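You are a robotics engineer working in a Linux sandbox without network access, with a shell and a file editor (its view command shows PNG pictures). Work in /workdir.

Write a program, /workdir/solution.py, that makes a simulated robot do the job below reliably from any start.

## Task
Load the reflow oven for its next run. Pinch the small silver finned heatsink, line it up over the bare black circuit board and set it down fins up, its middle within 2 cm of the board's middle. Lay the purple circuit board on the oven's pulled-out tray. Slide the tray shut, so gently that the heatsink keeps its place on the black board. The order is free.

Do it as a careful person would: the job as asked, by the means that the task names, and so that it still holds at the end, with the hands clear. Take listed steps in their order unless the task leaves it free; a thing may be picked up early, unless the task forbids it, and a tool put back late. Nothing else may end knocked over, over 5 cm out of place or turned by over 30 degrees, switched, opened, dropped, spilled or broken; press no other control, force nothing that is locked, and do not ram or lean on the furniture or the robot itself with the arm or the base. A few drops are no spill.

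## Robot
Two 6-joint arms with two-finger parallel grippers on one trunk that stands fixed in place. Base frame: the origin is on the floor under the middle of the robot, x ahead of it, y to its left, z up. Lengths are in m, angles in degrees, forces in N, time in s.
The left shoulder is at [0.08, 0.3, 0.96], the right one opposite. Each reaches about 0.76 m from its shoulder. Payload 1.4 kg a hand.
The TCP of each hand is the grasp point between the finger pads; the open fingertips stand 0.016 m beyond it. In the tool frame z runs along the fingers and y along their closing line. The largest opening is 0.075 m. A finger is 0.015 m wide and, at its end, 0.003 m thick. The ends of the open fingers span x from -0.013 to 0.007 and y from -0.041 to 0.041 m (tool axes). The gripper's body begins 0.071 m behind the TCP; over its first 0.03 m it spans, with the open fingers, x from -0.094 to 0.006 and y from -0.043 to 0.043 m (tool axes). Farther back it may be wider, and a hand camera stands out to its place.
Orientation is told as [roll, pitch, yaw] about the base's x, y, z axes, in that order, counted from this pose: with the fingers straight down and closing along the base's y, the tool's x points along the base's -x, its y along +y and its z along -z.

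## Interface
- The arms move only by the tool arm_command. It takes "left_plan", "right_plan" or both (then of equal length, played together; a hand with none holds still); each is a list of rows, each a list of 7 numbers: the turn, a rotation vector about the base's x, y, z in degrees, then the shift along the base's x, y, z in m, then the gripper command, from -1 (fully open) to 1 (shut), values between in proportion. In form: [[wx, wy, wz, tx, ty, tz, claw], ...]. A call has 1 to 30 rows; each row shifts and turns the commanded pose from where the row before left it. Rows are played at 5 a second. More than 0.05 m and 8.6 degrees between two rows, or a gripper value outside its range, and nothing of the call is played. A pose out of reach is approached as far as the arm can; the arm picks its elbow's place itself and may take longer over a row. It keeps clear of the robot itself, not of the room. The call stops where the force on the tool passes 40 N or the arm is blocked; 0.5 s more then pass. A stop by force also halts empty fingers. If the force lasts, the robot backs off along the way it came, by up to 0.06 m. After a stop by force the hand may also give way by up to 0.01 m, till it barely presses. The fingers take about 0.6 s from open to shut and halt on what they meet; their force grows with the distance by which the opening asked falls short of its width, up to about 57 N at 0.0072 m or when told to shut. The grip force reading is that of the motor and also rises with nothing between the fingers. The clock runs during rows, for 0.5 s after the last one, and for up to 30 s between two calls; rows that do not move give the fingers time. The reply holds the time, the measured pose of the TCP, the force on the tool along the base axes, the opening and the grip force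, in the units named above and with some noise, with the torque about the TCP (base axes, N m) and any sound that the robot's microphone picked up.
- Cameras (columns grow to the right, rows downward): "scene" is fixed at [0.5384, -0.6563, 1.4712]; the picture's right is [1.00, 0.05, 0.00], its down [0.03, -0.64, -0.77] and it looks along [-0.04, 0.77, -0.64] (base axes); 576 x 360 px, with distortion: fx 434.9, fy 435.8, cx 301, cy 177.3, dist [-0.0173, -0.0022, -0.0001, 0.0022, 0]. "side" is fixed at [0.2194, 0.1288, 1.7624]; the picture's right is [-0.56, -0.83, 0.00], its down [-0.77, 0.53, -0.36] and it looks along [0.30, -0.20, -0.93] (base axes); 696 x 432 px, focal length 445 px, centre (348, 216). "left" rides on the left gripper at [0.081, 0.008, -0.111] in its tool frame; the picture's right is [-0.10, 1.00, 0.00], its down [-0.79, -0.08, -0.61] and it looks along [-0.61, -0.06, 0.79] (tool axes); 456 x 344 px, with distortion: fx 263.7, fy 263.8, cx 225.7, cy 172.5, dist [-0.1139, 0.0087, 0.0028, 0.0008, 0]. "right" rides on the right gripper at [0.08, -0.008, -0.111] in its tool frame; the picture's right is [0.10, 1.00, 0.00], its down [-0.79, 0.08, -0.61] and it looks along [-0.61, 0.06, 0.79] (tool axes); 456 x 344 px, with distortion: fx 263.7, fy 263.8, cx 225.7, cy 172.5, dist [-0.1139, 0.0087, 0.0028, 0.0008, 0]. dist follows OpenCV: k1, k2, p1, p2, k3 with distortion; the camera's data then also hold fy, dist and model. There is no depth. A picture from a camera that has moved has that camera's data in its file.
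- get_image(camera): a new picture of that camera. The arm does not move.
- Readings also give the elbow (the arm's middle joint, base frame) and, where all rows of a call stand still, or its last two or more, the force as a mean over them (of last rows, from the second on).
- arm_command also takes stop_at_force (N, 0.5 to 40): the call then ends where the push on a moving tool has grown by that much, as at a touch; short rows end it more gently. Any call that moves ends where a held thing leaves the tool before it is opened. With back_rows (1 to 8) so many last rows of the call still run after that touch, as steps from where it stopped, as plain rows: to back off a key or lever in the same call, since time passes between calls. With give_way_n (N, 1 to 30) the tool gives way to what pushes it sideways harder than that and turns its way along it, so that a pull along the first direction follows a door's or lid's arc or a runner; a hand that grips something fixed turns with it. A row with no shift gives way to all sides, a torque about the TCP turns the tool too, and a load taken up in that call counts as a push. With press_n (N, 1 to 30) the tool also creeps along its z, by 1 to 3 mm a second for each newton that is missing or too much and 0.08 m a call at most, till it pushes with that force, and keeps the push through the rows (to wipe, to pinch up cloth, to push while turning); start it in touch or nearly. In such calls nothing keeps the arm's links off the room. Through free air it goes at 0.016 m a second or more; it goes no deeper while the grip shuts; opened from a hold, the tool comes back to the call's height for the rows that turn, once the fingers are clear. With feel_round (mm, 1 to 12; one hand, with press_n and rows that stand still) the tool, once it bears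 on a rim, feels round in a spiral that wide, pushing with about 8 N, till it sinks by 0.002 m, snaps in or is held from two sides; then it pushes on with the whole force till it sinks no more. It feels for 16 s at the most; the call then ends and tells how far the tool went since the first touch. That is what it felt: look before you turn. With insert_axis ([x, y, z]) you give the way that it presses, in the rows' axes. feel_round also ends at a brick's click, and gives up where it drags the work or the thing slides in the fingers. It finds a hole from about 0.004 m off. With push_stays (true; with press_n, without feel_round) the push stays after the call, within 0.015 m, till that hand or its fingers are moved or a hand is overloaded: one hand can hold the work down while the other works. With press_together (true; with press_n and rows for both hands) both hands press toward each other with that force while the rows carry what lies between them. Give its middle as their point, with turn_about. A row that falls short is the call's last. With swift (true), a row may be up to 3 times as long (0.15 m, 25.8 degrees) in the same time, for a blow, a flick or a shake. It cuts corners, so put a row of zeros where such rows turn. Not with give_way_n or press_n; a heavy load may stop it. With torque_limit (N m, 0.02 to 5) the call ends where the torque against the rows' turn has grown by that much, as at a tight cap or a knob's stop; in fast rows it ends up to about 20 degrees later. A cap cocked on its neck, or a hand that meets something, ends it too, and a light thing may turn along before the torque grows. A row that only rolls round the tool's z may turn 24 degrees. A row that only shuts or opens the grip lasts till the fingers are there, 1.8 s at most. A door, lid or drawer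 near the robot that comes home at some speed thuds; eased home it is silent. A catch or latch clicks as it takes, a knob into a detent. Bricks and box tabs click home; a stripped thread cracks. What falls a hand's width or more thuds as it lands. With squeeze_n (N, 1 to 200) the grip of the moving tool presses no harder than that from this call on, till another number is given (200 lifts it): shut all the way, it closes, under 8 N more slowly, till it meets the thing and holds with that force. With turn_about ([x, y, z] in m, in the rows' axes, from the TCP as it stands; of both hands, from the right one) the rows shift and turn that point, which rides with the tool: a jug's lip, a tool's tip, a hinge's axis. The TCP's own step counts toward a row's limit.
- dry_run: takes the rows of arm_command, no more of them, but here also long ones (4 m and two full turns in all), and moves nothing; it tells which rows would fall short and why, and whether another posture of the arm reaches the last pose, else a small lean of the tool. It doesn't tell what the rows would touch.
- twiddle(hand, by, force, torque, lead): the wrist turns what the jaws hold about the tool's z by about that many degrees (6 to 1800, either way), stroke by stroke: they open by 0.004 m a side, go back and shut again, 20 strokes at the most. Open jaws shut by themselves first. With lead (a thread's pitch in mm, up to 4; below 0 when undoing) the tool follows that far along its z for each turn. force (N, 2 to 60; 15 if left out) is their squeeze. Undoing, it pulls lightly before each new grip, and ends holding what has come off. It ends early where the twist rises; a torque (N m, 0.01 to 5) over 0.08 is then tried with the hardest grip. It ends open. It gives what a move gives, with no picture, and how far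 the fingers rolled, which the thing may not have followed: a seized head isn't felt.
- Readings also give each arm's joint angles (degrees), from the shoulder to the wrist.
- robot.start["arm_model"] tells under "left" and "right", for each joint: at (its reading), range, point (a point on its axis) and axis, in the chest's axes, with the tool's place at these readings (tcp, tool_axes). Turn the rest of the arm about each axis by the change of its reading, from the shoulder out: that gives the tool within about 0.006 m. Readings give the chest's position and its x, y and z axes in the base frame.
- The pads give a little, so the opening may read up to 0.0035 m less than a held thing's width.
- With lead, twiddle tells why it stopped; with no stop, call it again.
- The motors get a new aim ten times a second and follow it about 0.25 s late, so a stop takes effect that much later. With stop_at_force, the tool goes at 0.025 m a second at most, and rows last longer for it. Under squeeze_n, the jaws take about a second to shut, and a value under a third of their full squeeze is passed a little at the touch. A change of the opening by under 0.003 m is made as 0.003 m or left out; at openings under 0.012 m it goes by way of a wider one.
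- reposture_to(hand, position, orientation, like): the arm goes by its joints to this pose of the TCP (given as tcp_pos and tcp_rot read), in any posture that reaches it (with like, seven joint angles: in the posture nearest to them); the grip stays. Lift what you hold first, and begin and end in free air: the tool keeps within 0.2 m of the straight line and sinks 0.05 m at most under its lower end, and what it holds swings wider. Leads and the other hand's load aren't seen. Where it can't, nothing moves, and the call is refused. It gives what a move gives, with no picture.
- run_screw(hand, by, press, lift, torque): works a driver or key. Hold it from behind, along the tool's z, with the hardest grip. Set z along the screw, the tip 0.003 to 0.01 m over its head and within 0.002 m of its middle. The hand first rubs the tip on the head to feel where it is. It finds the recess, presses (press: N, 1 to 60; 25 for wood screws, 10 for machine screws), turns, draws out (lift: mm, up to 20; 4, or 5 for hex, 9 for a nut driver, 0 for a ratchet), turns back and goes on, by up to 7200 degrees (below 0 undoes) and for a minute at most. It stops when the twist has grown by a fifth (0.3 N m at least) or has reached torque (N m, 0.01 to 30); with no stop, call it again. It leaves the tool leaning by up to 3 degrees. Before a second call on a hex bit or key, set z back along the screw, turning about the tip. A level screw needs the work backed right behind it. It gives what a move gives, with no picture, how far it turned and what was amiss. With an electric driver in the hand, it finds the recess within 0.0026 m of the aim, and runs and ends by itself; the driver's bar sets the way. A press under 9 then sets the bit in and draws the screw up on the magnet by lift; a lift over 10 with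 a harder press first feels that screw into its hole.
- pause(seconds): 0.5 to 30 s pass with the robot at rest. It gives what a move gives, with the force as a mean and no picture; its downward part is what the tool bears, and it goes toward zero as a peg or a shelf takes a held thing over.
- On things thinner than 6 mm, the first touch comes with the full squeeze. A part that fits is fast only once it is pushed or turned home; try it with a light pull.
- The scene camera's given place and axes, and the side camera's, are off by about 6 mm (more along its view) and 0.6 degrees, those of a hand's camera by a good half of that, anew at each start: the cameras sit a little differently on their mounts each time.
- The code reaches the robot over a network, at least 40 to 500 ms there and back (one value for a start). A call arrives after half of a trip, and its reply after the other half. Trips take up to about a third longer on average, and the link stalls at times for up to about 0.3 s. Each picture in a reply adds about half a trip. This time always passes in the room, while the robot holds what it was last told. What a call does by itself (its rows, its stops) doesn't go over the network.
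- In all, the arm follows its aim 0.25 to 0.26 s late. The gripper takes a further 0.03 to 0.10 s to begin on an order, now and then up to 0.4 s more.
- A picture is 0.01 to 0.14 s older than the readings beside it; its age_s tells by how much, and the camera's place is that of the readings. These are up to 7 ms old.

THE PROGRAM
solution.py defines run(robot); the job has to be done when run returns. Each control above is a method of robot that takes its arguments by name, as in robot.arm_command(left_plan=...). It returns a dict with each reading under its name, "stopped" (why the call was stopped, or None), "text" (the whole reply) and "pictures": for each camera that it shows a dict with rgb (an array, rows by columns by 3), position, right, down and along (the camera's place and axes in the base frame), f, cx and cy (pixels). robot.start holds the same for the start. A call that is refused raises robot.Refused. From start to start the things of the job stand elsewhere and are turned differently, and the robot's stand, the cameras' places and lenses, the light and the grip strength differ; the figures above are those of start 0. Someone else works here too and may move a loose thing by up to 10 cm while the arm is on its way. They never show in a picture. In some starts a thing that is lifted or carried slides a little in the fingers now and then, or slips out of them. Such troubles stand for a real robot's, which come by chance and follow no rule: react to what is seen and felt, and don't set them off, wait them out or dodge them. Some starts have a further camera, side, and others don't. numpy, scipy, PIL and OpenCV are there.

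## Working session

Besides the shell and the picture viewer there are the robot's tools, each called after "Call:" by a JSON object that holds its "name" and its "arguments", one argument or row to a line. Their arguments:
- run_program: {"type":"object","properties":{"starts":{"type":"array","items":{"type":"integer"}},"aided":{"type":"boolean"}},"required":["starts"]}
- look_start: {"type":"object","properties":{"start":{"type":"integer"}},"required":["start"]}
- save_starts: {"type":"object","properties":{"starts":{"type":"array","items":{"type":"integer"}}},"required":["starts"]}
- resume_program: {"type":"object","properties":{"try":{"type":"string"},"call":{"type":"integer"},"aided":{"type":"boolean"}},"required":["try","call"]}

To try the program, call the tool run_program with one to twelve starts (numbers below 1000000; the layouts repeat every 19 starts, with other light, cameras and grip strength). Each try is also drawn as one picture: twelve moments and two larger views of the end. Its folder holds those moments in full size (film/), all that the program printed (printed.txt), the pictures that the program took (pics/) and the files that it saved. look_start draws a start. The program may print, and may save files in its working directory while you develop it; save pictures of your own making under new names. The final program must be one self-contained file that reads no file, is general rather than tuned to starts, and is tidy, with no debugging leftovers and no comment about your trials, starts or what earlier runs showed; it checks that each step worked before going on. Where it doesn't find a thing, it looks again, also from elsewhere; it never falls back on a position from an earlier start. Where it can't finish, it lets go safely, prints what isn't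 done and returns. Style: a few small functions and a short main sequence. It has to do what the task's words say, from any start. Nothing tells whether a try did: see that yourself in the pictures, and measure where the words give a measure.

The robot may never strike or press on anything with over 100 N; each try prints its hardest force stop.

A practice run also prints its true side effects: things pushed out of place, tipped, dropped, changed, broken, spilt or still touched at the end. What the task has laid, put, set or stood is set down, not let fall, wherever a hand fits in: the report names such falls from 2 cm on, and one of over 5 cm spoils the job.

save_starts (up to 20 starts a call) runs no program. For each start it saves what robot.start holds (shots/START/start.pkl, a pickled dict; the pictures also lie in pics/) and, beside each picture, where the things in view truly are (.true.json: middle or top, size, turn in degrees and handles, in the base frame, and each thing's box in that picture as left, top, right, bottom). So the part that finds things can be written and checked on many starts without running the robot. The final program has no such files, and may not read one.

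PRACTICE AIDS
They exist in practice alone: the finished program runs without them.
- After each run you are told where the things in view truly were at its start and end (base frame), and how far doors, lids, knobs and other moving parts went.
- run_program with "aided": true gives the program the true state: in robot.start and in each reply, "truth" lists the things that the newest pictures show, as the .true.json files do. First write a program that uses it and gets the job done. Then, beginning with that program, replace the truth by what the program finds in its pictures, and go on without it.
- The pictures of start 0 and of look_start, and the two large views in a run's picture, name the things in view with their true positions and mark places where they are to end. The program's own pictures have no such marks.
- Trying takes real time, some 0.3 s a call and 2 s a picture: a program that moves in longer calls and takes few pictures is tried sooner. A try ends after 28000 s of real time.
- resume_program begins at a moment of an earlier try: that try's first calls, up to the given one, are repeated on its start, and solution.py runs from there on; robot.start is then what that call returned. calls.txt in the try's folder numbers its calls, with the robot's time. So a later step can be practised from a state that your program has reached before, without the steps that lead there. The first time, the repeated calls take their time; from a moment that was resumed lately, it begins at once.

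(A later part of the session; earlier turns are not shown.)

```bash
class Cell:
    """Where the oven stands, what lies around it, and the cameras and hands that work there."""

    def __init__(self, robot, origin):
        self.robot, self.origin = robot, origin[:3]
        self.turn = Rotation.from_euler("z", origin[3], degrees=True).as_matrix()
        self.slid = 0.0
        self.parts = self.heatsink, self.black, self.purple = make_parts()
        self.hands = [Hand(self, "left", 1), Hand(self, "right", -1)]
        self.cameras = {name: None for name in FIXED_CAMERAS if name in robot.start["pictures"]}

    def from_base(self, points):
        return (points - self.origin) @ self.turn

    def to_base(self, points):
        return points @ self.turn.T + self.origin

    def drawer(self):
        """The panel, the tray and the handle as far as they have slid."""
        step = [self.slid, 0, 0]
        return [(np.add(low, step), np.add(high, step), tint) for low, high, tint in (PANEL, TRAY, HANDLE)]

    def landmarks(self):
        return LANDMARKS + self.drawer()[:2]

    def fixtures(self):
        return LANDMARKS + KEEP_OUT + self.drawer()

    def distance(self, points, skip=()):
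        """From each point to the nearest fixture, part or the robot's trunk."""
        trunk = self.from_base(np.array(TRUNK))
        gaps = [part.distance(points) for part in self.parts if part.place is not None and part not in skip]
        return np.min([box_distance(points, self.fixtures() + [trunk]), *gaps], 0)

    def snap(self, camera):
        return self.robot.get_image(camera=camera)["pictures"][camera]

    def mask_arms(self, view, owner=None):
        for hand in self.hands:
            for hull in hand_hulls(hand.opening) + ([hand.load] if len(hand.load) else []):
                view.cover(hand.tcp + hull @ hand.axes.T, 0.003 if hand is owner else 0.008)
            if hand is not owner:
                for ends, radius in hand.limbs():
                    view.cover(np.array(ends), radius)

    def look(self):
        """Fresh views from the fixed cameras; each is registered to the landmarks once."""
        views = []
        for name, pose in self.cameras.items():
            picture = self.snap(name)
            eye, axes = camera_pose(picture)
            view = View(picture, *(pose or (self.from_base(eye), self.turn.T @ axes)))
            self.mask_arms(view)
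            if pose is None:
                view.register(self.landmarks(), view.eye, CAMERA_DOUBT)
                self.cameras[name] = (view.eye, view.axes) if view.registered else None
            views.append(view)
        return views


class Hand:
    """One arm. Its readings are corrected by what its camera sees of the landmarks."""

    def __init__(self, cell, name, side):
        self.cell, self.name, self.side = cell, name, side
        self.shift, self.twist, self.doubt = np.zeros(3), np.eye(3), FIRST_DOUBT
        self.claw, self.load = -1.0, np.zeros((0, 3))
        self.read(cell.robot.start)

    def read(self, reply):
        turn = Rotation.from_euler("xyz", reply[self.name + "_tcp_rot"], degrees=True).as_matrix()
        self.tcp = self.cell.from_base(np.array(reply[self.name + "_tcp_pos"])) + self.shift
        self.axes = self.twist @ self.cell.turn.T @ turn @ FINGERS_DOWN
        self.elbow = self.cell.from_base(np.array(reply[self.name + "_elbow"]))
        self.opening = reply[self.name + "_opening"]

    @property
    def pose(self):
        yaw, roll, pitch = Rotation.from_matrix(self.axes @ FINGERS_DOWN).as_euler("ZXY", degrees=True)
        return np.r_[self.tcp, yaw, -pitch, roll]

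    def arm(self, tcp, axes):
        """The reserve of reach and the arm's balls for true tool poses."""
        cell = self.cell
        reserve, centres, radii = arm_posture(self.side, cell.to_base(tcp - self.shift), cell.turn @ self.twist.T @ axes)
        return reserve, cell.from_base(centres) + self.shift, radii

    def limbs(self):
        """The arm as (end points, radius) of capsules."""
        motor, _, knuckle, _ = self.arm(self.tcp, self.axes)[1]
        wrist, palm, eye = self.tcp + np.array([WRIST, [-0.044, 0, -0.1], EYE]) @ self.axes.T
        shoulder = self.cell.from_base(np.array([0.08, 0.3 * self.side, 0.96]))
        return [((shoulder, self.elbow), 0.06), ((self.elbow, knuckle), 0.055), ((knuckle, wrist, motor), 0.05),
                ((wrist, palm), 0.04), ((palm, eye), 0.025)]

    def gaps(self, poses, opening, skip=(), landing=False):
        """For each pose the clearances of hand, load and arm, and last the reserve of reach.

        At a landing the fingertips are meant to be near what is under them, so they count as raised.
        """
        tcp, axes = poses[..., :3], tool_axes(poses)
        reserve, centres, radii = self.arm(tcp, axes)
        balls = hand_balls(self.side, opening)
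        ends = fingertips(opening) if landing else np.vstack([fingertips(opening), self.load])
        points = tcp[..., None, :] + np.vstack([balls[:, :3], ends]) @ np.swapaxes(axes, -1, -2)
        points[..., len(balls):, 2] += 0.02 * landing
        gaps = self.cell.distance(np.concatenate([points, centres], -2), skip)
        return np.concatenate([gaps - np.r_[balls[:, 3], np.zeros(len(ends)), radii], reserve[..., None] - 0.004], -1)

    def look(self):
        picture = self.cell.snap(self.name)
        eye, axes = camera_pose(picture)
        lever = self.cell.from_base(eye) + self.shift - self.tcp
        view = View(picture, self.tcp + self.twist @ lever, self.twist @ self.cell.turn.T @ axes)
        self.cell.mask_arms(view, self)
        error, doubt = view.register(self.cell.landmarks(), self.tcp, self.doubt + LEAST_DOUBT)
        turn = Rotation.from_rotvec(error[3:]).as_matrix()
        self.shift, self.twist, self.doubt = self.shift + error[:3], turn @ self.twist, doubt
        self.tcp, self.axes = self.tcp + error[:3], turn @ self.axes
        return view

    def play(self, rows, **options):
        """Plays rows of [turn, shift] in the base frame; raises a setback if the arm is stopped."""
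        for first in range(0, len(rows), 30):
            plan = [[*map(float, row), self.claw] for row in rows[first:first + 30]]
            before = self.pose
            reply = self.cell.robot.arm_command(**{self.name + "_plan": plan}, **options)
            for hand in self.cell.hands:
                hand.read(reply)
            self.doubt = self.doubt + DRIFT * stride(self.pose - before)
            if reply["stopped"]:
                raise Setback(f"the {self.name} arm was stopped: {reply['stopped']}")

    def follow(self, poses, speed=0.1):
        """Moves along straight legs through the poses, counted from where the hand is now."""
        path = [self.pose]
        for pose in poses:
            count = int(np.ceil(stride(pose - path[-1]) / (0.2 * speed) + 1e-6))
            path += list(np.linspace(path[-1], pose, count + 1)[1:])
        path = np.array(path + path[-1:])
        axes = self.cell.turn @ self.twist.T @ tool_axes(path)
        turns = Rotation.from_matrix(axes[1:] @ axes[:-1].transpose(0, 2, 1)).as_rotvec(degrees=True)
        self.play(np.c_[turns, np.diff(path[:, :3], axis=0) @ self.cell.turn.T])

    def step(self, shift):
        self.play([np.r_[0, 0, 0, self.cell.turn @ shift], np.zeros(6)])

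    def settle(self, pose, within=0.004):
        """Makes up for what the soft joints fall short of the pose."""
        for _ in range(3):
            if np.linalg.norm(pose[:3] - self.tcp) > within or abs(pose - self.pose)[3:].max() > 2:
                self.follow([pose], 0.06)

    def travel(self, goal, skip=(), speed=0.1):
        """Goes to the pose by a route that keeps clear of everything but the skipped parts."""
        start = self.pose
        shares = np.linspace(0, 3, 34)
        blend = np.clip(1 - abs(shares[:, None] - np.arange(4)), 0, 1)

        def corners(bends):
            return np.linspace(start, goal, 4) + np.pad(bends.reshape(-1, 2, 5), ((0, 0), (1, 1), (0, 1)))

        def cost(bends):
            poses = blend @ corners(bends)
            legs = stride(np.diff(poses, axis=1))
            danger = risk(self.gaps(poses, self.opening, skip), 0.009)
            height = (poses[:, 1:, 2] - max(start[2], goal[2])).clip(0) if len(self.load) else 0
            return (legs * (1 + 20 * height + danger[:, 1:] + danger[:, :-1])).sum(1)

        play = min(0.02 + stride(goal - start), 0.15) * np.array([1, 1, 1, 250, 200] * 2)
        bends, _ = optimise(cost, -play, play, 200, 9, [np.zeros(10), play * np.array([0, 0, 0.5, 0, 0] * 2)])
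        route = corners(bends)[0]
        least = self.gaps(blend @ route, self.opening, skip).min(1)
        if least.min() < min(least[0], least[-1], 0.004) - 0.004:
            raise Setback(f"no clear way for the {self.name} hand")
        self.follow(route[1:], speed)
        self.settle(goal)

    def creep(self, goal, way, expect):
        """Feels its way to the goal along a direction and eases off at a touch; returns how far it fell short.

        A touch shows as command that does not turn into motion; within expect of the goal less of it will do.
        """
        way, wound = np.array(way, float), 0.0
        for _ in range(60):
            gap = goal[:3] - self.tcp
            ahead = gap @ way
            if ahead < 0.001:
                break
            if wound > (0.008 if ahead < expect else 0.02):
                self.step(-0.7 * wound * way)
                break
            length, before = min(max(ahead, 0.002), 0.004), self.tcp
            self.step(length * way + 0.4 * (gap - ahead * way))
            moved = (self.tcp - before) @ way
            wound = 0.0 if moved > 0.6 * length else wound + length - moved
        return ahead

    def set_opening(self, opening, **options):
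        self.claw = 1 - 2 * opening / MAX_OPENING
        self.play(np.zeros((3, 6)), **options)

    def park(self):
        home = self.cell.from_base(np.array([0.28, 0.33 * self.side, 1.05]))
        if np.linalg.norm(home - self.tcp) > 0.03:
            self.travel(np.r_[home, 0, 20, 0], speed=0.15)


def stride(change):
    """The size of a change of pose in metres, with 200 degrees counting as one."""
    return np.sqrt((change[..., :3] ** 2).sum(-1) + (change[..., 3:] ** 2).sum(-1) / 200 ** 2)
E
python - <<'E'
s=open('/workdir/dev/p1_model.py').read()
s=s.replace("RANDOM = np","""FIXED_CAMERAS = ("scene", "side")

# Covariances of a pose's error, as [shift, turn in radians].
CAMERA_DOUBT = np.diag([0.008] * 3 + [0.01] * 3) ** 2
FIRST_DOUBT = np.diag([0.012] * 3 + [0.05] * 3) ** 2            # a hand before its first look
LEAST_DOUBT = np.diag([0.001] * 3 + [0.005] * 3) ** 2
DRIFT = np.diag([0.007] * 3 + [0.04] * 3) ** 2                  # what a metre of travel adds
RANDOM = np""")
open('/workdir/dev/p1_model.py','w').write(s)
E
cat > p4_task.py <<'E'


# ---------------------------------------------------------------- finding things

BENCH_ZONE = (((-0.2, 0.1), (-0.55, 0.55)), BENCH_Z)
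TRAY_ZONE = (((-0.09, 0.09), (-0.14, 0.14)), TRAY_Z)
SURE = 0.45                                                     # match quality that counts as found


def find_cell(robot):
    """Finds the oven with its pulled-out tray in a fixed camera; lifts the hands out of the way if need be."""
    marks = [mark((low[0], high[0]), (low[1], high[1]), high[2], tint, 0.008, 0.025)
             for low, high, tint in (PANEL, TRAY, LANDMARKS[0], LANDMARKS[2])]
    pictures = robot.start["pictures"]
    for _ in range(3):
        views = [View(pictures[name], *camera_pose(pictures[name])) for name in FIXED_CAMERAS if name in pictures]
        origin, quality = search(views, marks, ((0.35, 0.8), (-0.35, 0.35)), 0, np.arange(-12, 13, 3.0), pitch=0.01)
        if quality > 0.35:
            return Cell(robot, origin)
        rows = [[0, 0, 0, -0.005, 0, 0.02, -1]] * 4
        robot.arm_command(left_plan=rows, right_plan=rows)
        pictures = {name: robot.get_image(camera=name)["pictures"][name] for name in pictures}
    return None


def around(place, radius):
    return [(x - radius, x + radius) for x in place[:2]], place[2]


def locate(cell, part, views, zones):
    """Searches the zones for the part and notes its place; tells whether it was seen."""
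    yaws = np.arange(0, part.period, 12.0)
    place, quality = max((search(views, part.marks, zone, level, yaws, cell.fixtures()) for zone, level in zones),
                         key=lambda result: result[1])
    if quality >= SURE:
        part.place = place
    return quality >= SURE


def viewpoint(hand, target, distance, near, weight):
    """A pose, not far from a given one, from which the hand's camera has the target below its fingers."""
    def cost(free):
        poses = np.c_[free, np.zeros(len(free))]
        axes = tool_axes(poses)
        eyes = poses[:, :3] + axes @ EYE
        span = np.linalg.norm(target - eyes, axis=1)
        sight = np.einsum("ni,nij->nj", target - eyes, axes) / span[:, None]
        below = np.degrees(np.arctan2(-SIGHT[0], SIGHT[2]) - np.arctan2(-sight[:, 0], sight[:, 2]))
        depression = np.degrees(np.arcsin((eyes[:, 2] - target[2]) / span))
        shaded = hidden(np.broadcast_to(target + [0, 0, 0.01], eyes.shape), eyes, hand.cell.fixtures())
        return (risk(hand.gaps(poses, hand.opening), 0.009) + ((below - 14) / 12) ** 2 + (sight[:, 1] / 0.25) ** 2
                + (np.maximum(42 - depression, 0) / 20) ** 2 + (3 * (span / distance - 1)) ** 2 + 3 * shaded
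                + weight * stride(poses - near))

    low, high = np.r_[target + [-0.3, -0.3, 0.05], -110, 0], np.r_[target + [0.1, 0.3, 0.3], 110, 60]
    return np.r_[optimise(cost, low, high, 800, 12, [near[:5] + [0, 0, 0.02, 0, 0]])[0], 0]


def nearest_hand(cell, point):
    return cell.hands[0] if cell.to_base(point[:3])[1] > 0 else cell.hands[1]


def bring(hand, pose):
    """Takes one hand to a pose, with the other out of its way."""
    for other in hand.cell.hands:
        if other is not hand:
            other.park()
    hand.travel(pose)


def find(cell, part, views=None):
    """Finds the part in the views at hand, or else looks for it from nearer by."""
    zones = [TRAY_ZONE] if part is cell.black else [BENCH_ZONE, TRAY_ZONE]
    if views and locate(cell, part, views, zones):
        return
    spots = [(0, -0.06, TRAY_Z), (0, 0.06, TRAY_Z)]
    if part is not cell.black:
        spots += [(-0.08, y, BENCH_Z) for y in (-0.24, -0.42, 0.24, 0.42)] + [(-0.17, 0, BENCH_Z)]
    last = part.place[:3] if part.place is not None else (-0.08, 0.3 if part is cell.purple else -0.3, BENCH_Z)
    for target in sorted(np.array(spots), key=lambda point: np.linalg.norm(point - last)):
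        hand = nearest_hand(cell, target)
        bring(hand, viewpoint(hand, target, 0.28, hand.pose, 0.5))
        if locate(cell, part, [hand.look()], zones):
            return
    raise Setback(f"the {part.name} is nowhere to be seen")


def survey(cell):
    """Parks the hands and returns the views of all cameras."""
    for hand in cell.hands:
        hand.park()
    near = [hand.look() for hand in cell.hands]
    return cell.look() + [view for view in near if view.registered]


# ---------------------------------------------------------------- planning a transfer

def margin(cell, part, places, base):
    """How much room for error the places leave: to the middle of a base part, or else as a free spot on the tray."""
    if base is not None:
        return 0.02 - np.linalg.norm(places[..., :2] - base.place[:2], axis=-1) - 2 * (places[..., 2] < TRAY_Z)
    points = part.points(places, (9, 7, 1))
    inside = np.minimum(points[..., :2] - TRAY[0][:2], TRAY[1][:2] - points[..., :2]).min(-1)
    apart = [other.distance(points) for other in cell.parts if other is not part and other.place is not None]
    return np.min([inside, *apart], 0).min(-1) - 2 * (places[..., 2] < TRAY_Z)


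@dataclass
class Transfer:
    """How a hand takes a part and sets it down, on a base part or else on a free spot of the tray.

    The settings are, for the pick: skew to the grip's heading, pinch offset, pitch, slant of the approach;
    and for setting down: x and y from the goal's middle, the hand's yaw, added pitch, roll, slant of the retreat.
    """
    hand: Hand
    part: Part
    grip: Grip
    base: Part
    settings: np.ndarray = None
    cost: float = np.inf

    def landing(self, places, offset, yaw, pitch, roll, slant):
        """The pose in which the hand holds the part at its place, and the pose above from which it gets there."""
        poses = np.stack(np.broadcast_arrays(0.0, 0.0, 0.0, wrap(yaw), pitch, roll), -1)
        axes, back = tool_axes(poses), turn_z([-1, 0, 0], yaw)
        pinch = places[..., :3] + turn_z(self.grip.point, places[..., 3]) + back * offset[..., None]
        poses[..., :2] = (pinch - axes @ PINCH)[..., :2]
        poses[..., 2] = places[..., 2] + self.grip.height - (axes[..., 2, :] @ fingertips(0).T).min(-1)
        above = poses.copy()
        above[..., :3] += 0.04 * (back * slant[..., None] + [0, 0, 1])
        return poses, above

    def pick_poses(self, settings):
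        skew, offset, pitch, slant = settings.T[:4]
        place = self.part.place
        return self.landing(place, offset, place[3] + self.grip.heading + skew, pitch, 0, slant)

    def places(self, settings):
        middle = self.base.place[:3] + [0, 0, self.base.size[2]] if self.base else np.array([0, 0, TRAY_Z])
        x, y, yaw = settings.T[4:7]
        return np.stack(np.broadcast_arrays(middle[0] + x, middle[1] + y, middle[2], yaw - self.grip.heading), -1)

    def put_poses(self, settings):
        _, offset, pitch, _, _, _, yaw, nod, roll, slant = settings.T
        return self.landing(self.places(settings), offset, yaw, pitch + nod, roll, slant)

    def gaps(self, poses, opening):
        skip = [self.part]
        return np.concatenate([self.hand.gaps(pose, opening, skip, True) for pose in poses], -1)

    def pick_cost(self, settings):
        skew, offset, pitch, slant = settings.T[:4]
        return (risk(self.gaps(self.pick_poses(settings), self.grip.opening)) + 0.3 * (skew / 15) ** 2
                + 0.15 * (offset / 0.012) ** 2 + 0.2 * (pitch / 50) ** 2 + 0.05 * slant)

    def put_cost(self, settings):
        places, (nod, roll, slant) = self.places(settings), settings.T[7:]
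        room = margin(self.hand.cell, self.part, places, self.base)
        askew = np.sin(np.radians(2 * (places[:, 3] - self.base.place[3]))) ** 2 if self.base else 0
        return (risk(self.gaps(self.put_poses(settings), self.grip.width + RELEASE)) + risk(room[:, None] - 0.009)
                + 0.4 * (nod / 10) ** 2 + 0.4 * (roll / 6) ** 2 + 0.05 * slant + 0.1 * askew)

    def plan(self):
        """Chooses all settings, or with the part in hand those for setting it down."""
        x, y = (0.01, 0.01) if self.base else (0.065, 0.115)
        low, high = np.array([[-15, 0, 0, 0, -x, -y, -130, -10, -6, 0], [15, self.grip.play, 58, 1, x, y, 130, 10, 6, 1]])
        if len(self.hand.load):
            low[:4] = high[:4] = self.settings[:4]

            def cost(settings):
                return self.put_cost(settings) + 2 * stride(self.put_poses(settings)[1] - self.hand.pose)
            self.settings, _ = optimise(cost, low, high, 600, 10, [self.settings])
        else:
            self.settings, self.cost = optimise(lambda s: self.pick_cost(s) + self.put_cost(s), low, high, 600, 16)
        return self

    def can_pick(self):
        return self.gaps(self.pick_poses(self.settings), self.grip.opening).min() > 0

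    def can_put(self):
        room = margin(self.hand.cell, self.part, self.places(self.settings), self.base)
        return room > 0.006 and self.gaps(self.put_poses(self.settings), self.grip.width + RELEASE).min() > 0


RELEASE, SQUEEZE = 0.016, 30


def choose_transfer(cell, part, base):
    """The safest transfer; if the base cannot be served directly, one to a free spot from which it can."""
    hands = cell.hands if abs(part.place[1]) < 0.16 else [cell.hands[int(part.place[1] < 0)]]
    for goal in dict.fromkeys([base, None]):
        options = [Transfer(hand, part, grip, goal).plan() for hand in hands for grip in part.grips]
        options = [option for option in options if option.can_pick() and option.can_put()]
        if options:
            return min(options, key=lambda option: option.cost)
    raise Setback(f"no hand can get at the {part.name}")


# ---------------------------------------------------------------- the steps of the job

def approach(cell, part, base):
    """Brings a hand over the part, checked from close by, and returns the transfer to be made."""
    for _ in range(4):
        transfer, planned = choose_transfer(cell, part, base), part.place
        hand = transfer.hand
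        bring(hand, viewpoint(hand, part.place[:3], 0.19, transfer.pick_poses(transfer.settings)[1], 5))
        view = hand.look()
        if not locate(cell, part, [view], [around(planned, 0.03)]):
            find(cell, part, [view] + cell.look())
            continue
        turned = (part.place[3] - planned[3] + part.period / 2) % part.period - part.period / 2
        part.place[3] = planned[3] + turned
        if np.linalg.norm(part.place[:2] - planned[:2]) < 0.015 and abs(turned) < 12 and transfer.can_pick():
            return transfer
    raise Setback(f"the {part.name} does not stay where it was seen")


def lower(hand, pose, depth, expect):
    """Lowers the hand to a pose and up to depth beyond, till it touches; returns how far above the pose it stays."""
    share = min(0.015 / max(hand.tcp[2] - pose[2], 1e-3), 1)
    hand.follow([pose + share * (hand.pose - pose)], 0.05)
    return hand.creep(pose - [0, 0, depth, 0, 0, 0], (0, 0, -1), depth + expect) - depth


def pick(transfer):
    hand, part, grip = transfer.hand, transfer.part, transfer.grip
    pose, above = transfer.pick_poses(transfer.settings)
    hand.set_opening(grip.opening)
    hand.travel(above)
    if lower(hand, pose, 0, 0.005) > 0.007:
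        raise Setback(f"the fingers did not get down beside the {part.name}")
    hand.set_opening(0, squeeze_n=SQUEEZE)
    if abs(hand.opening - grip.width) > 0.005:
        raise Setback(f"the fingers closed to {hand.opening:.3f} m, not on the {part.name}")
    held = transfer.settings * np.r_[0, np.ones(9)]
    pose = transfer.pick_poses(held)[0]
    hand.load = (part.points(part.place) - pose[:3]) @ tool_axes(pose)
    hand.follow([above], 0.05)
    check_hold(transfer)


def check_hold(transfer):
    if transfer.hand.opening < transfer.grip.width - 0.006:
        raise Setback(f"the {transfer.part.name} slipped out of the fingers")


def put(cell, transfer):
    hand, part = transfer.hand, transfer.part
    for _ in range(4):
        hand.travel(transfer.put_poses(transfer.settings)[1], [part], 0.07)
        check_hold(transfer)
        view = hand.look()
        if not locate(cell, cell.black, [view], [around(cell.black.place, 0.02)]):
            locate(cell, cell.black, [view] + cell.look(), [TRAY_ZONE])
        pose, above = transfer.plan().put_poses(transfer.settings)
        if not transfer.can_put():
            raise Setback(f"there is no room to set the {part.name} down")
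        if stride(above - hand.pose) < 0.025:
            break
    hand.settle(above, 0.003)
    if lower(hand, pose, 0.012, 0.008) > 0.02:
        raise Setback(f"the {part.name} met something on its way down")
    check_hold(transfer)
    hand.load, part.place = np.zeros((0, 3)), transfer.places(transfer.settings)
    hand.set_opening(transfer.grip.width + RELEASE)
    hand.follow([above], 0.05)
    hand.settle(above, 0.008)


def inspect(cell, hand, part):
    """Looks at a part that was set down, and at the black board."""
    part.place[2] = TRAY_Z
    hand.set_opening(MAX_OPENING)
    hand.travel(viewpoint(hand, part.place[:3], 0.2, hand.pose, 5))
    views = [hand.look()]
    if not locate(cell, part, views, [around(part.place, 0.03)]):
        find(cell, part, survey(cell))
    locate(cell, cell.black, views, [around(cell.black.place, 0.02)])


def recover(cell):
    """Sets down whatever is still held, opens the fingers and lifts the hands clear."""
    for hand in cell.hands:
        if hand.claw > -1:
            if len(hand.load) and hand.opening > 0.004:
                hand.creep(hand.pose - [0, 0, 0.1, 0, 0, 0], (0, 0, -1), 0)
            hand.load = np.zeros((0, 3))
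            hand.set_opening(min(hand.opening + RELEASE, MAX_OPENING))
            hand.follow([hand.pose + [0, 0, 0.045, 0, 0, 0]], 0.05)
            hand.set_opening(MAX_OPENING)


def load(cell, part, base=None):
    """Gets the part onto its base, or else onto a free spot of the tray; tells whether it is there."""
    lost = part.place is None
    for _ in range(7):
        try:
            if lost:
                recover(cell)
                views = survey(cell)
                find(cell, cell.black, views)
                find(cell, part, views)
                lost = False
            if margin(cell, part, part.place, base) > 0.004:
                return True
            transfer = approach(cell, part, base)
            pick(transfer)
            put(cell, transfer)
            inspect(cell, transfer.hand, part)
        except Setback as setback:
            print(f"Trying again: {setback}.")
            lost = True
    return False


def shut_tray(cell):
    """Pushes the panel slowly with closed fingers till the tray is home; tells whether it is."""
    hand = cell.hands[0]

    def push_poses(settings, slid):
        y, z, yaw, pitch = settings.T
        poses = np.stack(np.broadcast_arrays(PANEL[0][0] + slid, y, z, yaw, pitch, 0), -1)
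        poses[..., :3] -= tool_axes(poses) @ [-0.013, 0, 0.016]
        return poses

    def cost(settings):
        total = ((settings - [0.07, 0.94, -10, 70]) ** 2 / [0.1, 0.02, 30, 20] ** np.array(2)).sum(1)
        for cell.slid in (TRAVEL, 0.0):
            total += risk(hand.gaps(push_poses(settings, cell.slid), 0, cell.parts, True))
        return total

    settings, _ = optimise(cost, (0.02, 0.92, -40, 50), (0.13, 0.95, 20, 85), 300, 8)
    bring(hand, push_poses(settings, -0.04))
    hand.look()
    hand.set_opening(0, squeeze_n=10)
    hand.settle(push_poses(settings, -0.02))
    hand.follow([push_poses(settings, TRAVEL - 0.02)], 0.025)
    short = hand.creep(push_poses(settings, TRAVEL + 0.02), (1, 0, 0), 0) - 0.02
    print("short", short)
    cell.slid = TRAVEL
    for part in cell.parts:
        part.place = None
    hand.follow([push_poses(settings, TRAVEL - 0.07)])
    return True


def run(robot):
    cell = find_cell(robot)
    if cell is None:
        print("Not done: the oven was not found.")
        return
    done = load(cell, cell.purple) and load(cell, cell.heatsink, cell.black) and shut_tray(cell)
    for hand in cell.hands:
        hand.park()
    print("Done." if done else "Not done.")
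E
cat > p9_debug.py <<'E'


# ---------------------------------------------------------------- development only
import pickle, time, traceback
np.set_printoptions(suppress=True, linewidth=200, precision=3)
LOG, NOTES, T = [], [], {}
def note(*a):
    NOTES.append(f"[{len(LOG)}] " + " ".join(str(x) for x in a))
def mm(v): return np.round(np.asarray(v) * 1000).astype(int)
def ps(p): return f"{mm(p[:3])}{np.round(p[3:]).astype(int)}"
class Spy:
    def __init__(s, robot):
        s.robot, s.start, s.Refused = robot, dict(robot.start), robot.Refused
        if HIDE_SIDE: s.start["pictures"] = {k: v for k, v in s.start["pictures"].items() if k != "side"}
        LOG.append(("start", {}, dict(s.start))); s.truth(s.start)
    def truth(s, r):
        for t in r.get("truth", []) or []: T[t["name"]] = t
    def __getattr__(s, n):
        def call(**kw):
            r = getattr(s.robot, n)(**kw); LOG.append((n, kw, dict(r))); s.truth(r)
            if r.get("stopped"): note("STOPPED", r["stopped"])
            for k in r:
                if "out of reach" in k or "sound" in k or "heard" in k: note("!!", k, r[k])
            return r
        return call
VIEWS = []
def wrapfn(obj, name, after):
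    f = getattr(obj, name) if not isinstance(obj, dict) else obj[name]
    def g(*a, **k):
        r = f(*a, **k); after(r, *a, **k); return r
    obj.__setitem__(name, g) if isinstance(obj, dict) else setattr(obj, name, g)
G = globals()
def _reg(r, v, boxes, pivot, doubt):
    note("  reg", v.registered, v.fit[0], "/", v.fit[1], f"chi{v.fit[2]:.0f}", mm(r[0][:3]), np.degrees(r[0][3:]).round(1), "sd", (np.sqrt(np.diag(r[1]))[:3] * 1000).round(1))
wrapfn(View, "register", _reg)
def _mask(r, cell, view, owner=None):
    view.call = len(LOG) - 1; VIEWS.append(view); view.slid = cell.slid
wrapfn(Cell, "mask_arms", _mask)
SEARCHES = []
def _search(r, views, marks, zone, level, *a, **k):
    name = next((p.name for p in CELL[0].parts if p.marks is marks), "?") if CELL else "cell"
    SEARCHES.append((name, [getattr(v, "call", -1) for v in views], zone, level, r))
    tn = {"heatsink": "heatsink", "black board": "bare bus board", "purple board": "lighting board"}.get(name)
    extra = ""
    if tn in T and "reflow oven tray" in T0:
        extra = "true " + ps(np.r_[np.array(T[tn]["centre"]) - np.array(T0["reflow oven tray"]["top"]) * [1, 1, 0], T[tn]["yaw"]])
    note("  search", name, len(views), "views", ps(r[0]), f"q{r[1]:.2f}", extra)
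wrapfn(G, "search", _search)
CELL, T0 = [], {}
wrapfn(G, "find_cell", lambda r, robot: (CELL.append(r), T0.update(T)))
wrapfn(G, "choose_transfer", lambda t, *a: note("plan", t.hand.name, t.part.name, "base" if t.base else "free", "head", t.grip.heading, t.settings, f"cost {t.cost:.2f}", "gaps", mm(t.gaps(t.pick_poses(t.settings), t.grip.opening).min()), mm(t.gaps(t.put_poses(t.settings), t.grip.width + RELEASE).min())))
wrapfn(Hand, "travel", lambda r, h, goal, *a, **k: note("travel", h.name, ps(goal), "off", ps(h.pose - goal)))
wrapfn(Hand, "creep", lambda r, h, goal, *a, **k: note("creep", h.name, ps(goal), "off", ps(h.pose - goal)))
wrapfn(Hand, "set_opening", lambda r, h, o, **k: note("opening", h.name, mm(o), "->", mm(h.opening)))
HIDE_SIDE = False
_run = run
def run(robot):
    t0 = time.process_time()
    try:
        _run(Spy(robot))
    except Exception:
        note(traceback.format_exc()); print(traceback.format_exc()[-400:])
    print("calls", len(LOG), "cpu", round(time.process_time() - t0))
    open("notes.txt", "w").write("\n".join(NOTES) + "\n")
    pickle.dump(dict(log=LOG, searches=SEARCHES, origin=(CELL[0].origin, CELL[0].turn) if CELL else None,
                     views={v.call: (v.eye, v.axes, np.packbits(v.free > 0.5), v.slid, v.registered) for v in VIEWS}), open("log.pkl", "wb"))
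E
cat > mk.sh <<'E'
#!/bin/bash
cd /workdir/dev
cat p1_model.py p2_vision.py p3_robot.py p4_task.py > sol.py
if [ "$1" = final ]; then cp sol.py ../solution.py; else cat sol.py p9_debug.py > ../solution.py; fi
if [ "$1" = noside ]; then echo "HIDE_SIDE = True" >> ../solution.py; fi
python -c "import ast;ast.parse(open('/workdir/solution.py').read())"
E
chmod +x mk.sh; ./mk.sh
cat > tp.py <<'E'
import lib, sys, time
from sol import *
np.set_printoptions(suppress=True,linewidth=200,precision=3)
class R: pass
def mm(v): return np.round(np.asarray(v)*1000).astype(int)
def mkcell(s):
    d,th=lib.load(s); t=np.array(th['reflow oven tray']['top'])*[1,1,0]
    r=R(); r.start=d; c=Cell(r,np.r_[t,0])
    for p,n,z in zip(c.parts,('heatsink','bare bus board','lighting board'),(BENCH_Z,TRAY_Z,BENCH_Z)):
        p.place=np.r_[(np.array(th[n]['centre'])-t)[:2],z,th[n]['yaw']]
    return c
if __name__=='__main__':
  for s in map(int,sys.argv[1:]) if sys.argv[1:] else range(19):
    c=mkcell(s)
    for p,b in((c.purple,None),(c.heatsink,c.black)):
        t0=time.time()
        try:
            t=choose_transfer(c,p,b); S=t.settings
            print(s,p.name[:4],t.hand.name[0],'base' if t.base else 'free','h',t.grip.heading,'pick yaw %4.0f skew %3.0f off %2.0f pit %2.0f sl %.1f |'%(t.pick_poses(S)[0][3],S[0],S[1]*1e3,S[2],S[3]),mm(S[4:6]),'yaw %4.0f nod %2.0f roll %2.0f sl %.1f'%tuple(S[6:]),f'cost {t.cost:.2f}',mm(t.gaps(t.pick_poses(S),t.grip.opening).min()),mm(t.gaps(t.put_poses(S),t.grip.width+RELEASE).min()),'room',mm(margin(c,p,t.places(S),t.base)),f'{time.time()-t0:.1f}s')
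            p.place=t.places(S)
        except Setback as e: print(s,e)
E
python tp.py
```

```text
0 purp l free h 90 pick yaw  -77 skew   4 off  3 pit 48 sl 0.4 | [-15  66] yaw  -46 nod  1 roll  1 sl 0.6 cost 1.36 12 11 room 31 0.8s
0 heat r base h 270 pick yaw   35 skew  15 off  8 pit 51 sl 1.0 | [-7 -1] yaw   50 nod  5 roll -4 sl 1.0 cost 4.46 7 8 room 13 0.7s
1 purp l free h 90 pick yaw  -69 skew   6 off  2 pit 18 sl 0.6 | [-20  59] yaw    5 nod -1 roll  0 sl 0.3 cost 0.84 14 15 room 43 0.8s
1 heat r base h 0 pick yaw   65 skew  -0 off  2 pit 42 sl 0.1 | [0 0] yaw   43 nod  1 roll -0 sl 0.3 cost 0.95 17 16 room 20 0.7s
2 purp l free h 180 pick yaw  -59 skew   9 off  0 pit 28 sl 0.6 | [-45 109] yaw    0 nod -2 roll -0 sl 0.3 cost 1.84 16 16 room 11 0.8s
2 heat r base h 0 pick yaw   67 skew   4 off 10 pit 49 sl 0.8 | [-1  0] yaw   58 nod  0 roll -1 sl 0.2 cost 1.41 16 16 room 19 0.7s
3 purp l free h 0 pick yaw  -55 skew  -8 off  4 pit 49 sl 0.7 | [36 88] yaw  -42 nod  2 roll  2 sl 0.4 cost 2.14 13 11 room 10 0.8s
3 heat r base h 180 pick yaw  -45 skew   2 off  5 pit 48 sl 0.6 | [1 0] yaw   75 nod  1 roll -1 sl 0.6 cost 1.38 16 16 room 19 0.6s
4 purp l free h 180 pick yaw   77 skew   1 off  4 pit 17 sl 0.0 | [-27 -87] yaw  -11 nod  1 roll -0 sl 0.5 cost 0.84 16 16 room 25 0.8s
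4 heat r base h 0 pick yaw   -9 skew   1 off  1 pit 39 sl 0.1 | [0 0] yaw   63 nod  2 roll -0 sl 0.4 cost 0.82 17 17 room 20 0.7s
5 purp l free h 90 pick yaw  -50 skew  -1 off  0 pit 30 sl 0.7 | [-24  76] yaw  -44 nod  5 roll -1 sl 0.6 cost 1.20 14 13 room 21 0.8s
5 heat r base h 90 pick yaw    4 skew  -1 off  8 pit 50 sl 0.7 | [-7  1] yaw   46 nod  4 roll -5 sl 0.2 cost 2.73 15 8 room 13 0.7s
6 purp l free h 180 pick yaw  -25 skew  -3 off  9 pit 32 sl 0.4 | [-22  92] yaw   -1 nod -2 roll -1 sl 0.4 cost 1.26 15 15 room 28 0.7s
6 heat r base h 0 pick yaw   17 skew   1 off  6 pit 45 sl 0.4 | [-3  1] yaw   59 nod  2 roll -3 sl 0.6 cost 1.39 16 14 room 17 0.7s
7 purp l free h 0 pick yaw  -90 skew   1 off  0 pit 18 sl 0.1 | [-25  93] yaw   -1 nod  3 roll -1 sl 0.4 cost 0.91 16 16 room 26 0.8s
7 heat r base h 0 pick yaw   15 skew  -2 off  2 pit 50 sl 0.0 | [8 0] yaw   78 nod  2 roll  0 sl 0.3 cost 2.63 15 10 room 12 0.6s
8 purp l free h 180 pick yaw  -94 skew   2 off  2 pit 26 sl 0.1 | [-29  91] yaw   -3 nod -0 roll -1 sl 0.3 cost 0.91 16 15 room 27 0.8s
8 heat r base h 180 pick yaw   67 skew  -0 off  0 pit 21 sl 0.7 | [0 0] yaw    5 nod -1 roll  1 sl 0.1 cost 1.13 15 19 room 20 0.8s
9 purp l free h 180 pick yaw  -64 skew  -1 off  4 pit 42 sl 0.9 | [18 62] yaw  -64 nod  2 roll  1 sl 0.6 cost 1.01 14 13 room 34 0.7s
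9 heat r base h 90 pick yaw  -81 skew  -5 off  0 pit 18 sl 0.0 | [0 0] yaw    8 nod  4 roll -0 sl 0.5 cost 0.90 19 19 room 20 0.6s
10 purp l free h 0 pick yaw    6 skew   3 off  3 pit 43 sl 0.2 | [20 77] yaw  -39 nod  1 roll  0 sl 0.2 cost 1.04 14 13 room 21 0.8s
10 heat r base h 270 pick yaw   13 skew   0 off  2 pit 46 sl 0.2 | [-1 -1] yaw   62 nod  2 roll -2 sl 0.6 cost 1.27 16 13 room 19 0.7s
11 purp l free h 180 pick yaw  -24 skew   2 off 11 pit 48 sl 0.9 | [22 69] yaw  -58 nod  4 roll  1 sl 0.6 cost 1.71 13 12 room 27 0.8s
11 heat r base h 270 pick yaw   17 skew   1 off  2 pit 33 sl 0.4 | [-1  0] yaw    3 nod -0 roll  0 sl 0.5 cost 1.04 18 16 room 19 0.7s
12 purp l free h 90 pick yaw   43 skew   1 off  4 pit 37 sl 0.3 | [-17  64] yaw  -51 nod  1 roll  0 sl 0.3 cost 1.22 11 13 room 32 0.8s
12 heat r base h 0 pick yaw  -24 skew  -1 off  8 pit 48 sl 0.3 | [0 0] yaw   31 nod  3 roll  0 sl 0.6 cost 1.13 16 15 room 20 0.7s
13 purp l free h 0 pick yaw  -47 skew  12 off  4 pit 34 sl 0.1 | [-14  89] yaw   -1 nod -2 roll -1 sl 0.4 cost 1.54 15 15 room 30 0.8s
13 heat r base h 0 pick yaw  -30 skew  -0 off 12 pit 56 sl 0.9 | [-5 -2] yaw   58 nod  4 roll -3 sl 0.6 cost 2.23 14 11 room 14 0.7s
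14 purp l free h 180 pick yaw   10 skew   1 off  4 pit 52 sl 0.8 | [21 64] yaw  -60 nod  2 roll  1 sl 0.2 cost 1.35 12 11 room 31 0.7s
14 heat r base h 0 pick yaw  -54 skew  -1 off  0 pit 31 sl 0.1 | [ 1 -1] yaw    4 nod  1 roll  2 sl 0.4 cost 1.36 18 14 room 19 0.7s
15 purp l free h 0 pick yaw   68 skew   6 off  0 pit 23 sl 0.1 | [-25  94] yaw   -1 nod -2 roll -1 sl 0.3 cost 1.01 16 16 room 25 1.5s
15 heat r base h 0 pick yaw   70 skew  -0 off  5 pit 48 sl 0.0 | [-3  1] yaw   56 nod  3 roll -4 sl 0.7 cost 1.80 16 13 room 17 0.6s
16 purp l free h 270 pick yaw   59 skew  14 off  0 pit  5 sl 0.6 | [13 85] yaw  -78 nod  7 roll  1 sl 1.0 cost 2.21 10 11 room 26 0.7s
16 heat r base h 180 pick yaw  -29 skew   2 off  0 pit 52 sl 0.2 | [ 3 -1] yaw   90 nod  3 roll  0 sl 1.0 cost 1.73 15 15 room 17 0.7s
17 purp l free h 90 pick yaw  -23 skew   0 off  0 pit 14 sl 0.0 | [-31  64] yaw    1 nod  0 roll  1 sl 0.0 cost 0.76 16 15 room 41 0.7s
17 heat r base h 180 pick yaw   58 skew   1 off  5 pit 48 sl 0.8 | [0 0] yaw   56 nod  2 roll -1 sl 0.3 cost 1.19 16 14 room 20 0.6s
18 purp l free h 180 pick yaw  -70 skew   1 off  8 pit 33 sl 0.8 | [-21  88] yaw   -0 nod -2 roll -1 sl 0.3 cost 1.27 15 15 room 32 1.5s
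18 heat r base h 0 pick yaw   86 skew -11 off  3 pit 49 sl 0.1 | [0 0] yaw   72 nod -1 roll  0 sl 0.2 cost 1.63 14 16 room 20 0.7s
```

Call:
{"name": "run_program", "arguments": {
  "starts": [10,1],
  "aided": true
}}

```text
start 10: the program ran to its end; ended at 203 s after 136 calls; force stops 0; side effects: none; picture: runs/005_start10/film.png
truly, at the start (base frame, m): heatsink middle [0.556, -0.255, 0.861], turned 103.0 degrees; bare bus board middle [0.601, -0.031, 0.887], turned 129.0 degrees; lighting board middle [0.47, 0.25, 0.857], turned 3.0 degrees; reflow oven tray top [0.59, 0.0, 0.886], turned -90.0 degrees; reflow oven drawer middle [0.545, 0.0, 0.899], slid to 0.2 (shut 0.0, open 0.2); stencil printer lid middle [0.603, 0.42, 0.884], turned to -0.0 degrees (shut 0.0, open 100.0); inspection microscope  switch middle [0.665, -0.312, 0.885], turned to -7.0 degrees (shut -7.0, open 7.0); stencil squeegee middle [0.619, 0.49, 0.913], slid to 0.0 (shut 0.0, open 0.14); inspection microscope save button middle [0.655, -0.44, 0.883], slid to -0.0 (shut 0.0, open 0.003); reflow oven power switch middle [0.684, -0.12, 1.022], turned to -7.0 degrees (shut -7.0, open 7.0); inspection microscope middle [0.75, -0.38, 1.015], turned -90.0 degrees; reflow oven start button middle [0.686, -0.05, 1.022], slid to -0.0 (shut 0.0, open 0.003); microscope head middle [0.762, -0.38, 1.072], slid to 0.0 (shut 0.0, open 0.03)
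truly, at the end (base frame, m): bare bus board middle [0.801, -0.031, 0.887], turned 129.0 degrees; lighting board middle [0.761, 0.085, 0.893], turned 2.0 degrees; reflow oven drawer middle [0.745, 0.0, 0.899], slid to 0.0 (shut 0.0, open 0.2); stencil printer lid middle [0.603, 0.42, 0.884], turned to -0.0 degrees (shut 0.0, open 100.0); stencil squeegee middle [0.619, 0.49, 0.913], slid to 0.0 (shut 0.0, open 0.14); inspection microscope  switch middle [0.665, -0.312, 0.885], turned to -7.0 degrees (shut -7.0, open 7.0); inspection microscope save button middle [0.655, -0.44, 0.883], slid to -0.0 (shut 0.0, open 0.003); crimper lever middle [0.553, -0.65, 1.033], turned to -38.0 degrees (shut -38.0, open 2.0)
truly, parts that move: reflow oven drawer slides from 0 (shut) to 200 (open) mm: 200 at the start, -0 to 200 on the way, 0 at the end; stencil printer lid turns from 0 (shut) to 100 (open) degrees: -0 at the start, -0 to -0 on the way, -0 at the end; inspection microscope  switch turns from -7 (shut) to 7 (open) degrees: -7 at the start, -7 to -7 on the way, -7 at the end; stencil squeegee slides from 0 (shut) to 140 (open) mm: 0 at the start, 0 to 0 on the way, 0 at the end; inspection microscope save button slides from 0 (shut) to 3 (open) mm: -0 at the start, -0 to -0 on the way, -0 at the end; reflow oven power switch turns from -7 (shut) to 7 (open) degrees: -7 at the start, -7 to -7 on the way, -7 at the end; reflow oven start button slides from 0 (shut) to 3 (open) mm: -0 at the start, -0 to -0 on the way, -0 at the end; microscope head slides from 0 (shut) to 30 (open) mm: 0 at the start, 0 to 0 on the way, 0 at the end
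short -0.01855623553828049
Done.
calls 137 cpu 18

start 1: the program ran to its end; ended at 179 s after 123 calls; force stops 0; side effects: none; picture: runs/005_start1/film.png
truly, at the start (base frame, m): heatsink middle [0.414, -0.088, 0.861], turned 65.0 degrees; bare bus board middle [0.549, 0.042, 0.887], turned -84.0 degrees; lighting board middle [0.484, 0.361, 0.857], turned -165.0 degrees; reflow oven tray top [0.54, 0.15, 0.886], turned -90.0 degrees; reflow oven drawer middle [0.495, 0.15, 0.899], slid to 0.2 (shut 0.0, open 0.2); inspection microscope save button middle [0.605, -0.29, 0.883], slid to -0.0 (shut 0.0, open 0.003); inspection microscope  switch middle [0.615, -0.162, 0.885], turned to -7.0 degrees (shut -7.0, open 7.0); crimper lever middle [0.503, -0.5, 1.033], turned to -38.0 degrees (shut -38.0, open 2.0); inspection microscope middle [0.7, -0.23, 1.015], turned -90.0 degrees; stencil printer lid middle [0.553, 0.57, 0.884], turned to -0.0 degrees (shut 0.0, open 100.0); microscope head middle [0.712, -0.23, 1.072], slid to 0.0 (shut 0.0, open 0.03); reflow oven start button middle [0.636, 0.1, 1.022], slid to -0.0 (shut 0.0, open 0.003); microscope focus dial middle [0.8, -0.258, 0.99], turned to 0.1 degrees (shut 0.0, open 180.0); stencil squeegee middle [0.569, 0.64, 0.913], slid to 0.0 (shut 0.0, open 0.14); reflow oven power switch middle [0.634, 0.03, 1.022], turned to -7.0 degrees (shut -7.0, open 7.0)
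truly, at the end (base frame, m): heatsink middle [0.753, 0.044, 0.899], turned 41.0 degrees; bare bus board middle [0.749, 0.042, 0.887], turned -84.0 degrees; lighting board middle [0.709, 0.213, 0.893], turned -91.0 degrees; reflow oven drawer middle [0.695, 0.15, 0.899], slid to 0.0 (shut 0.0, open 0.2); crimper lever middle [0.503, -0.5, 1.033], turned to -38.0 degrees (shut -38.0, open 2.0); inspection microscope save button middle [0.605, -0.29, 0.883], slid to -0.0 (shut 0.0, open 0.003); stencil printer lid middle [0.553, 0.57, 0.884], turned to -0.0 degrees (shut 0.0, open 100.0); inspection microscope  switch middle [0.615, -0.162, 0.885], turned to -7.0 degrees (shut -7.0, open 7.0); reflow oven start button middle [0.636, 0.1, 1.022], slid to -0.0 (shut 0.0, open 0.003); microscope head middle [0.712, -0.23, 1.072], slid to 0.0 (shut 0.0, open 0.03)
truly, parts that move: reflow oven drawer slides from 0 (shut) to 200 (open) mm: 200 at the start, -0 to 200 on the way, 0 at the end; inspection microscope save button slides from 0 (shut) to 3 (open) mm: -0 at the start, -0 to -0 on the way, -0 at the end; inspection microscope  switch turns from -7 (shut) to 7 (open) degrees: -7 at the start, -7 to -7 on the way, -7 at the end; crimper lever turns from -38 (shut) to 2 (open) degrees: -38 at the start, -38 to -38 on the way, -38 at the end; stencil printer lid turns from 0 (shut) to 100 (open) degrees: -0 at the start, -0 to -0 on the way, -0 at the end; microscope head slides from 0 (shut) to 30 (open) mm: 0 at the start, 0 to 0 on the way, 0 at the end; reflow oven start button slides from 0 (shut) to 3 (open) mm: -0 at the start, -0 to -0 on the way, -0 at the end; microscope focus dial turns from 0 (shut) to 180 (open) degrees: 0.1 at the start, 0.1 to 0.1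 on the way, 0.1 at the end
short -0.019035376673236997
Done.
calls 124 cpu 14
```

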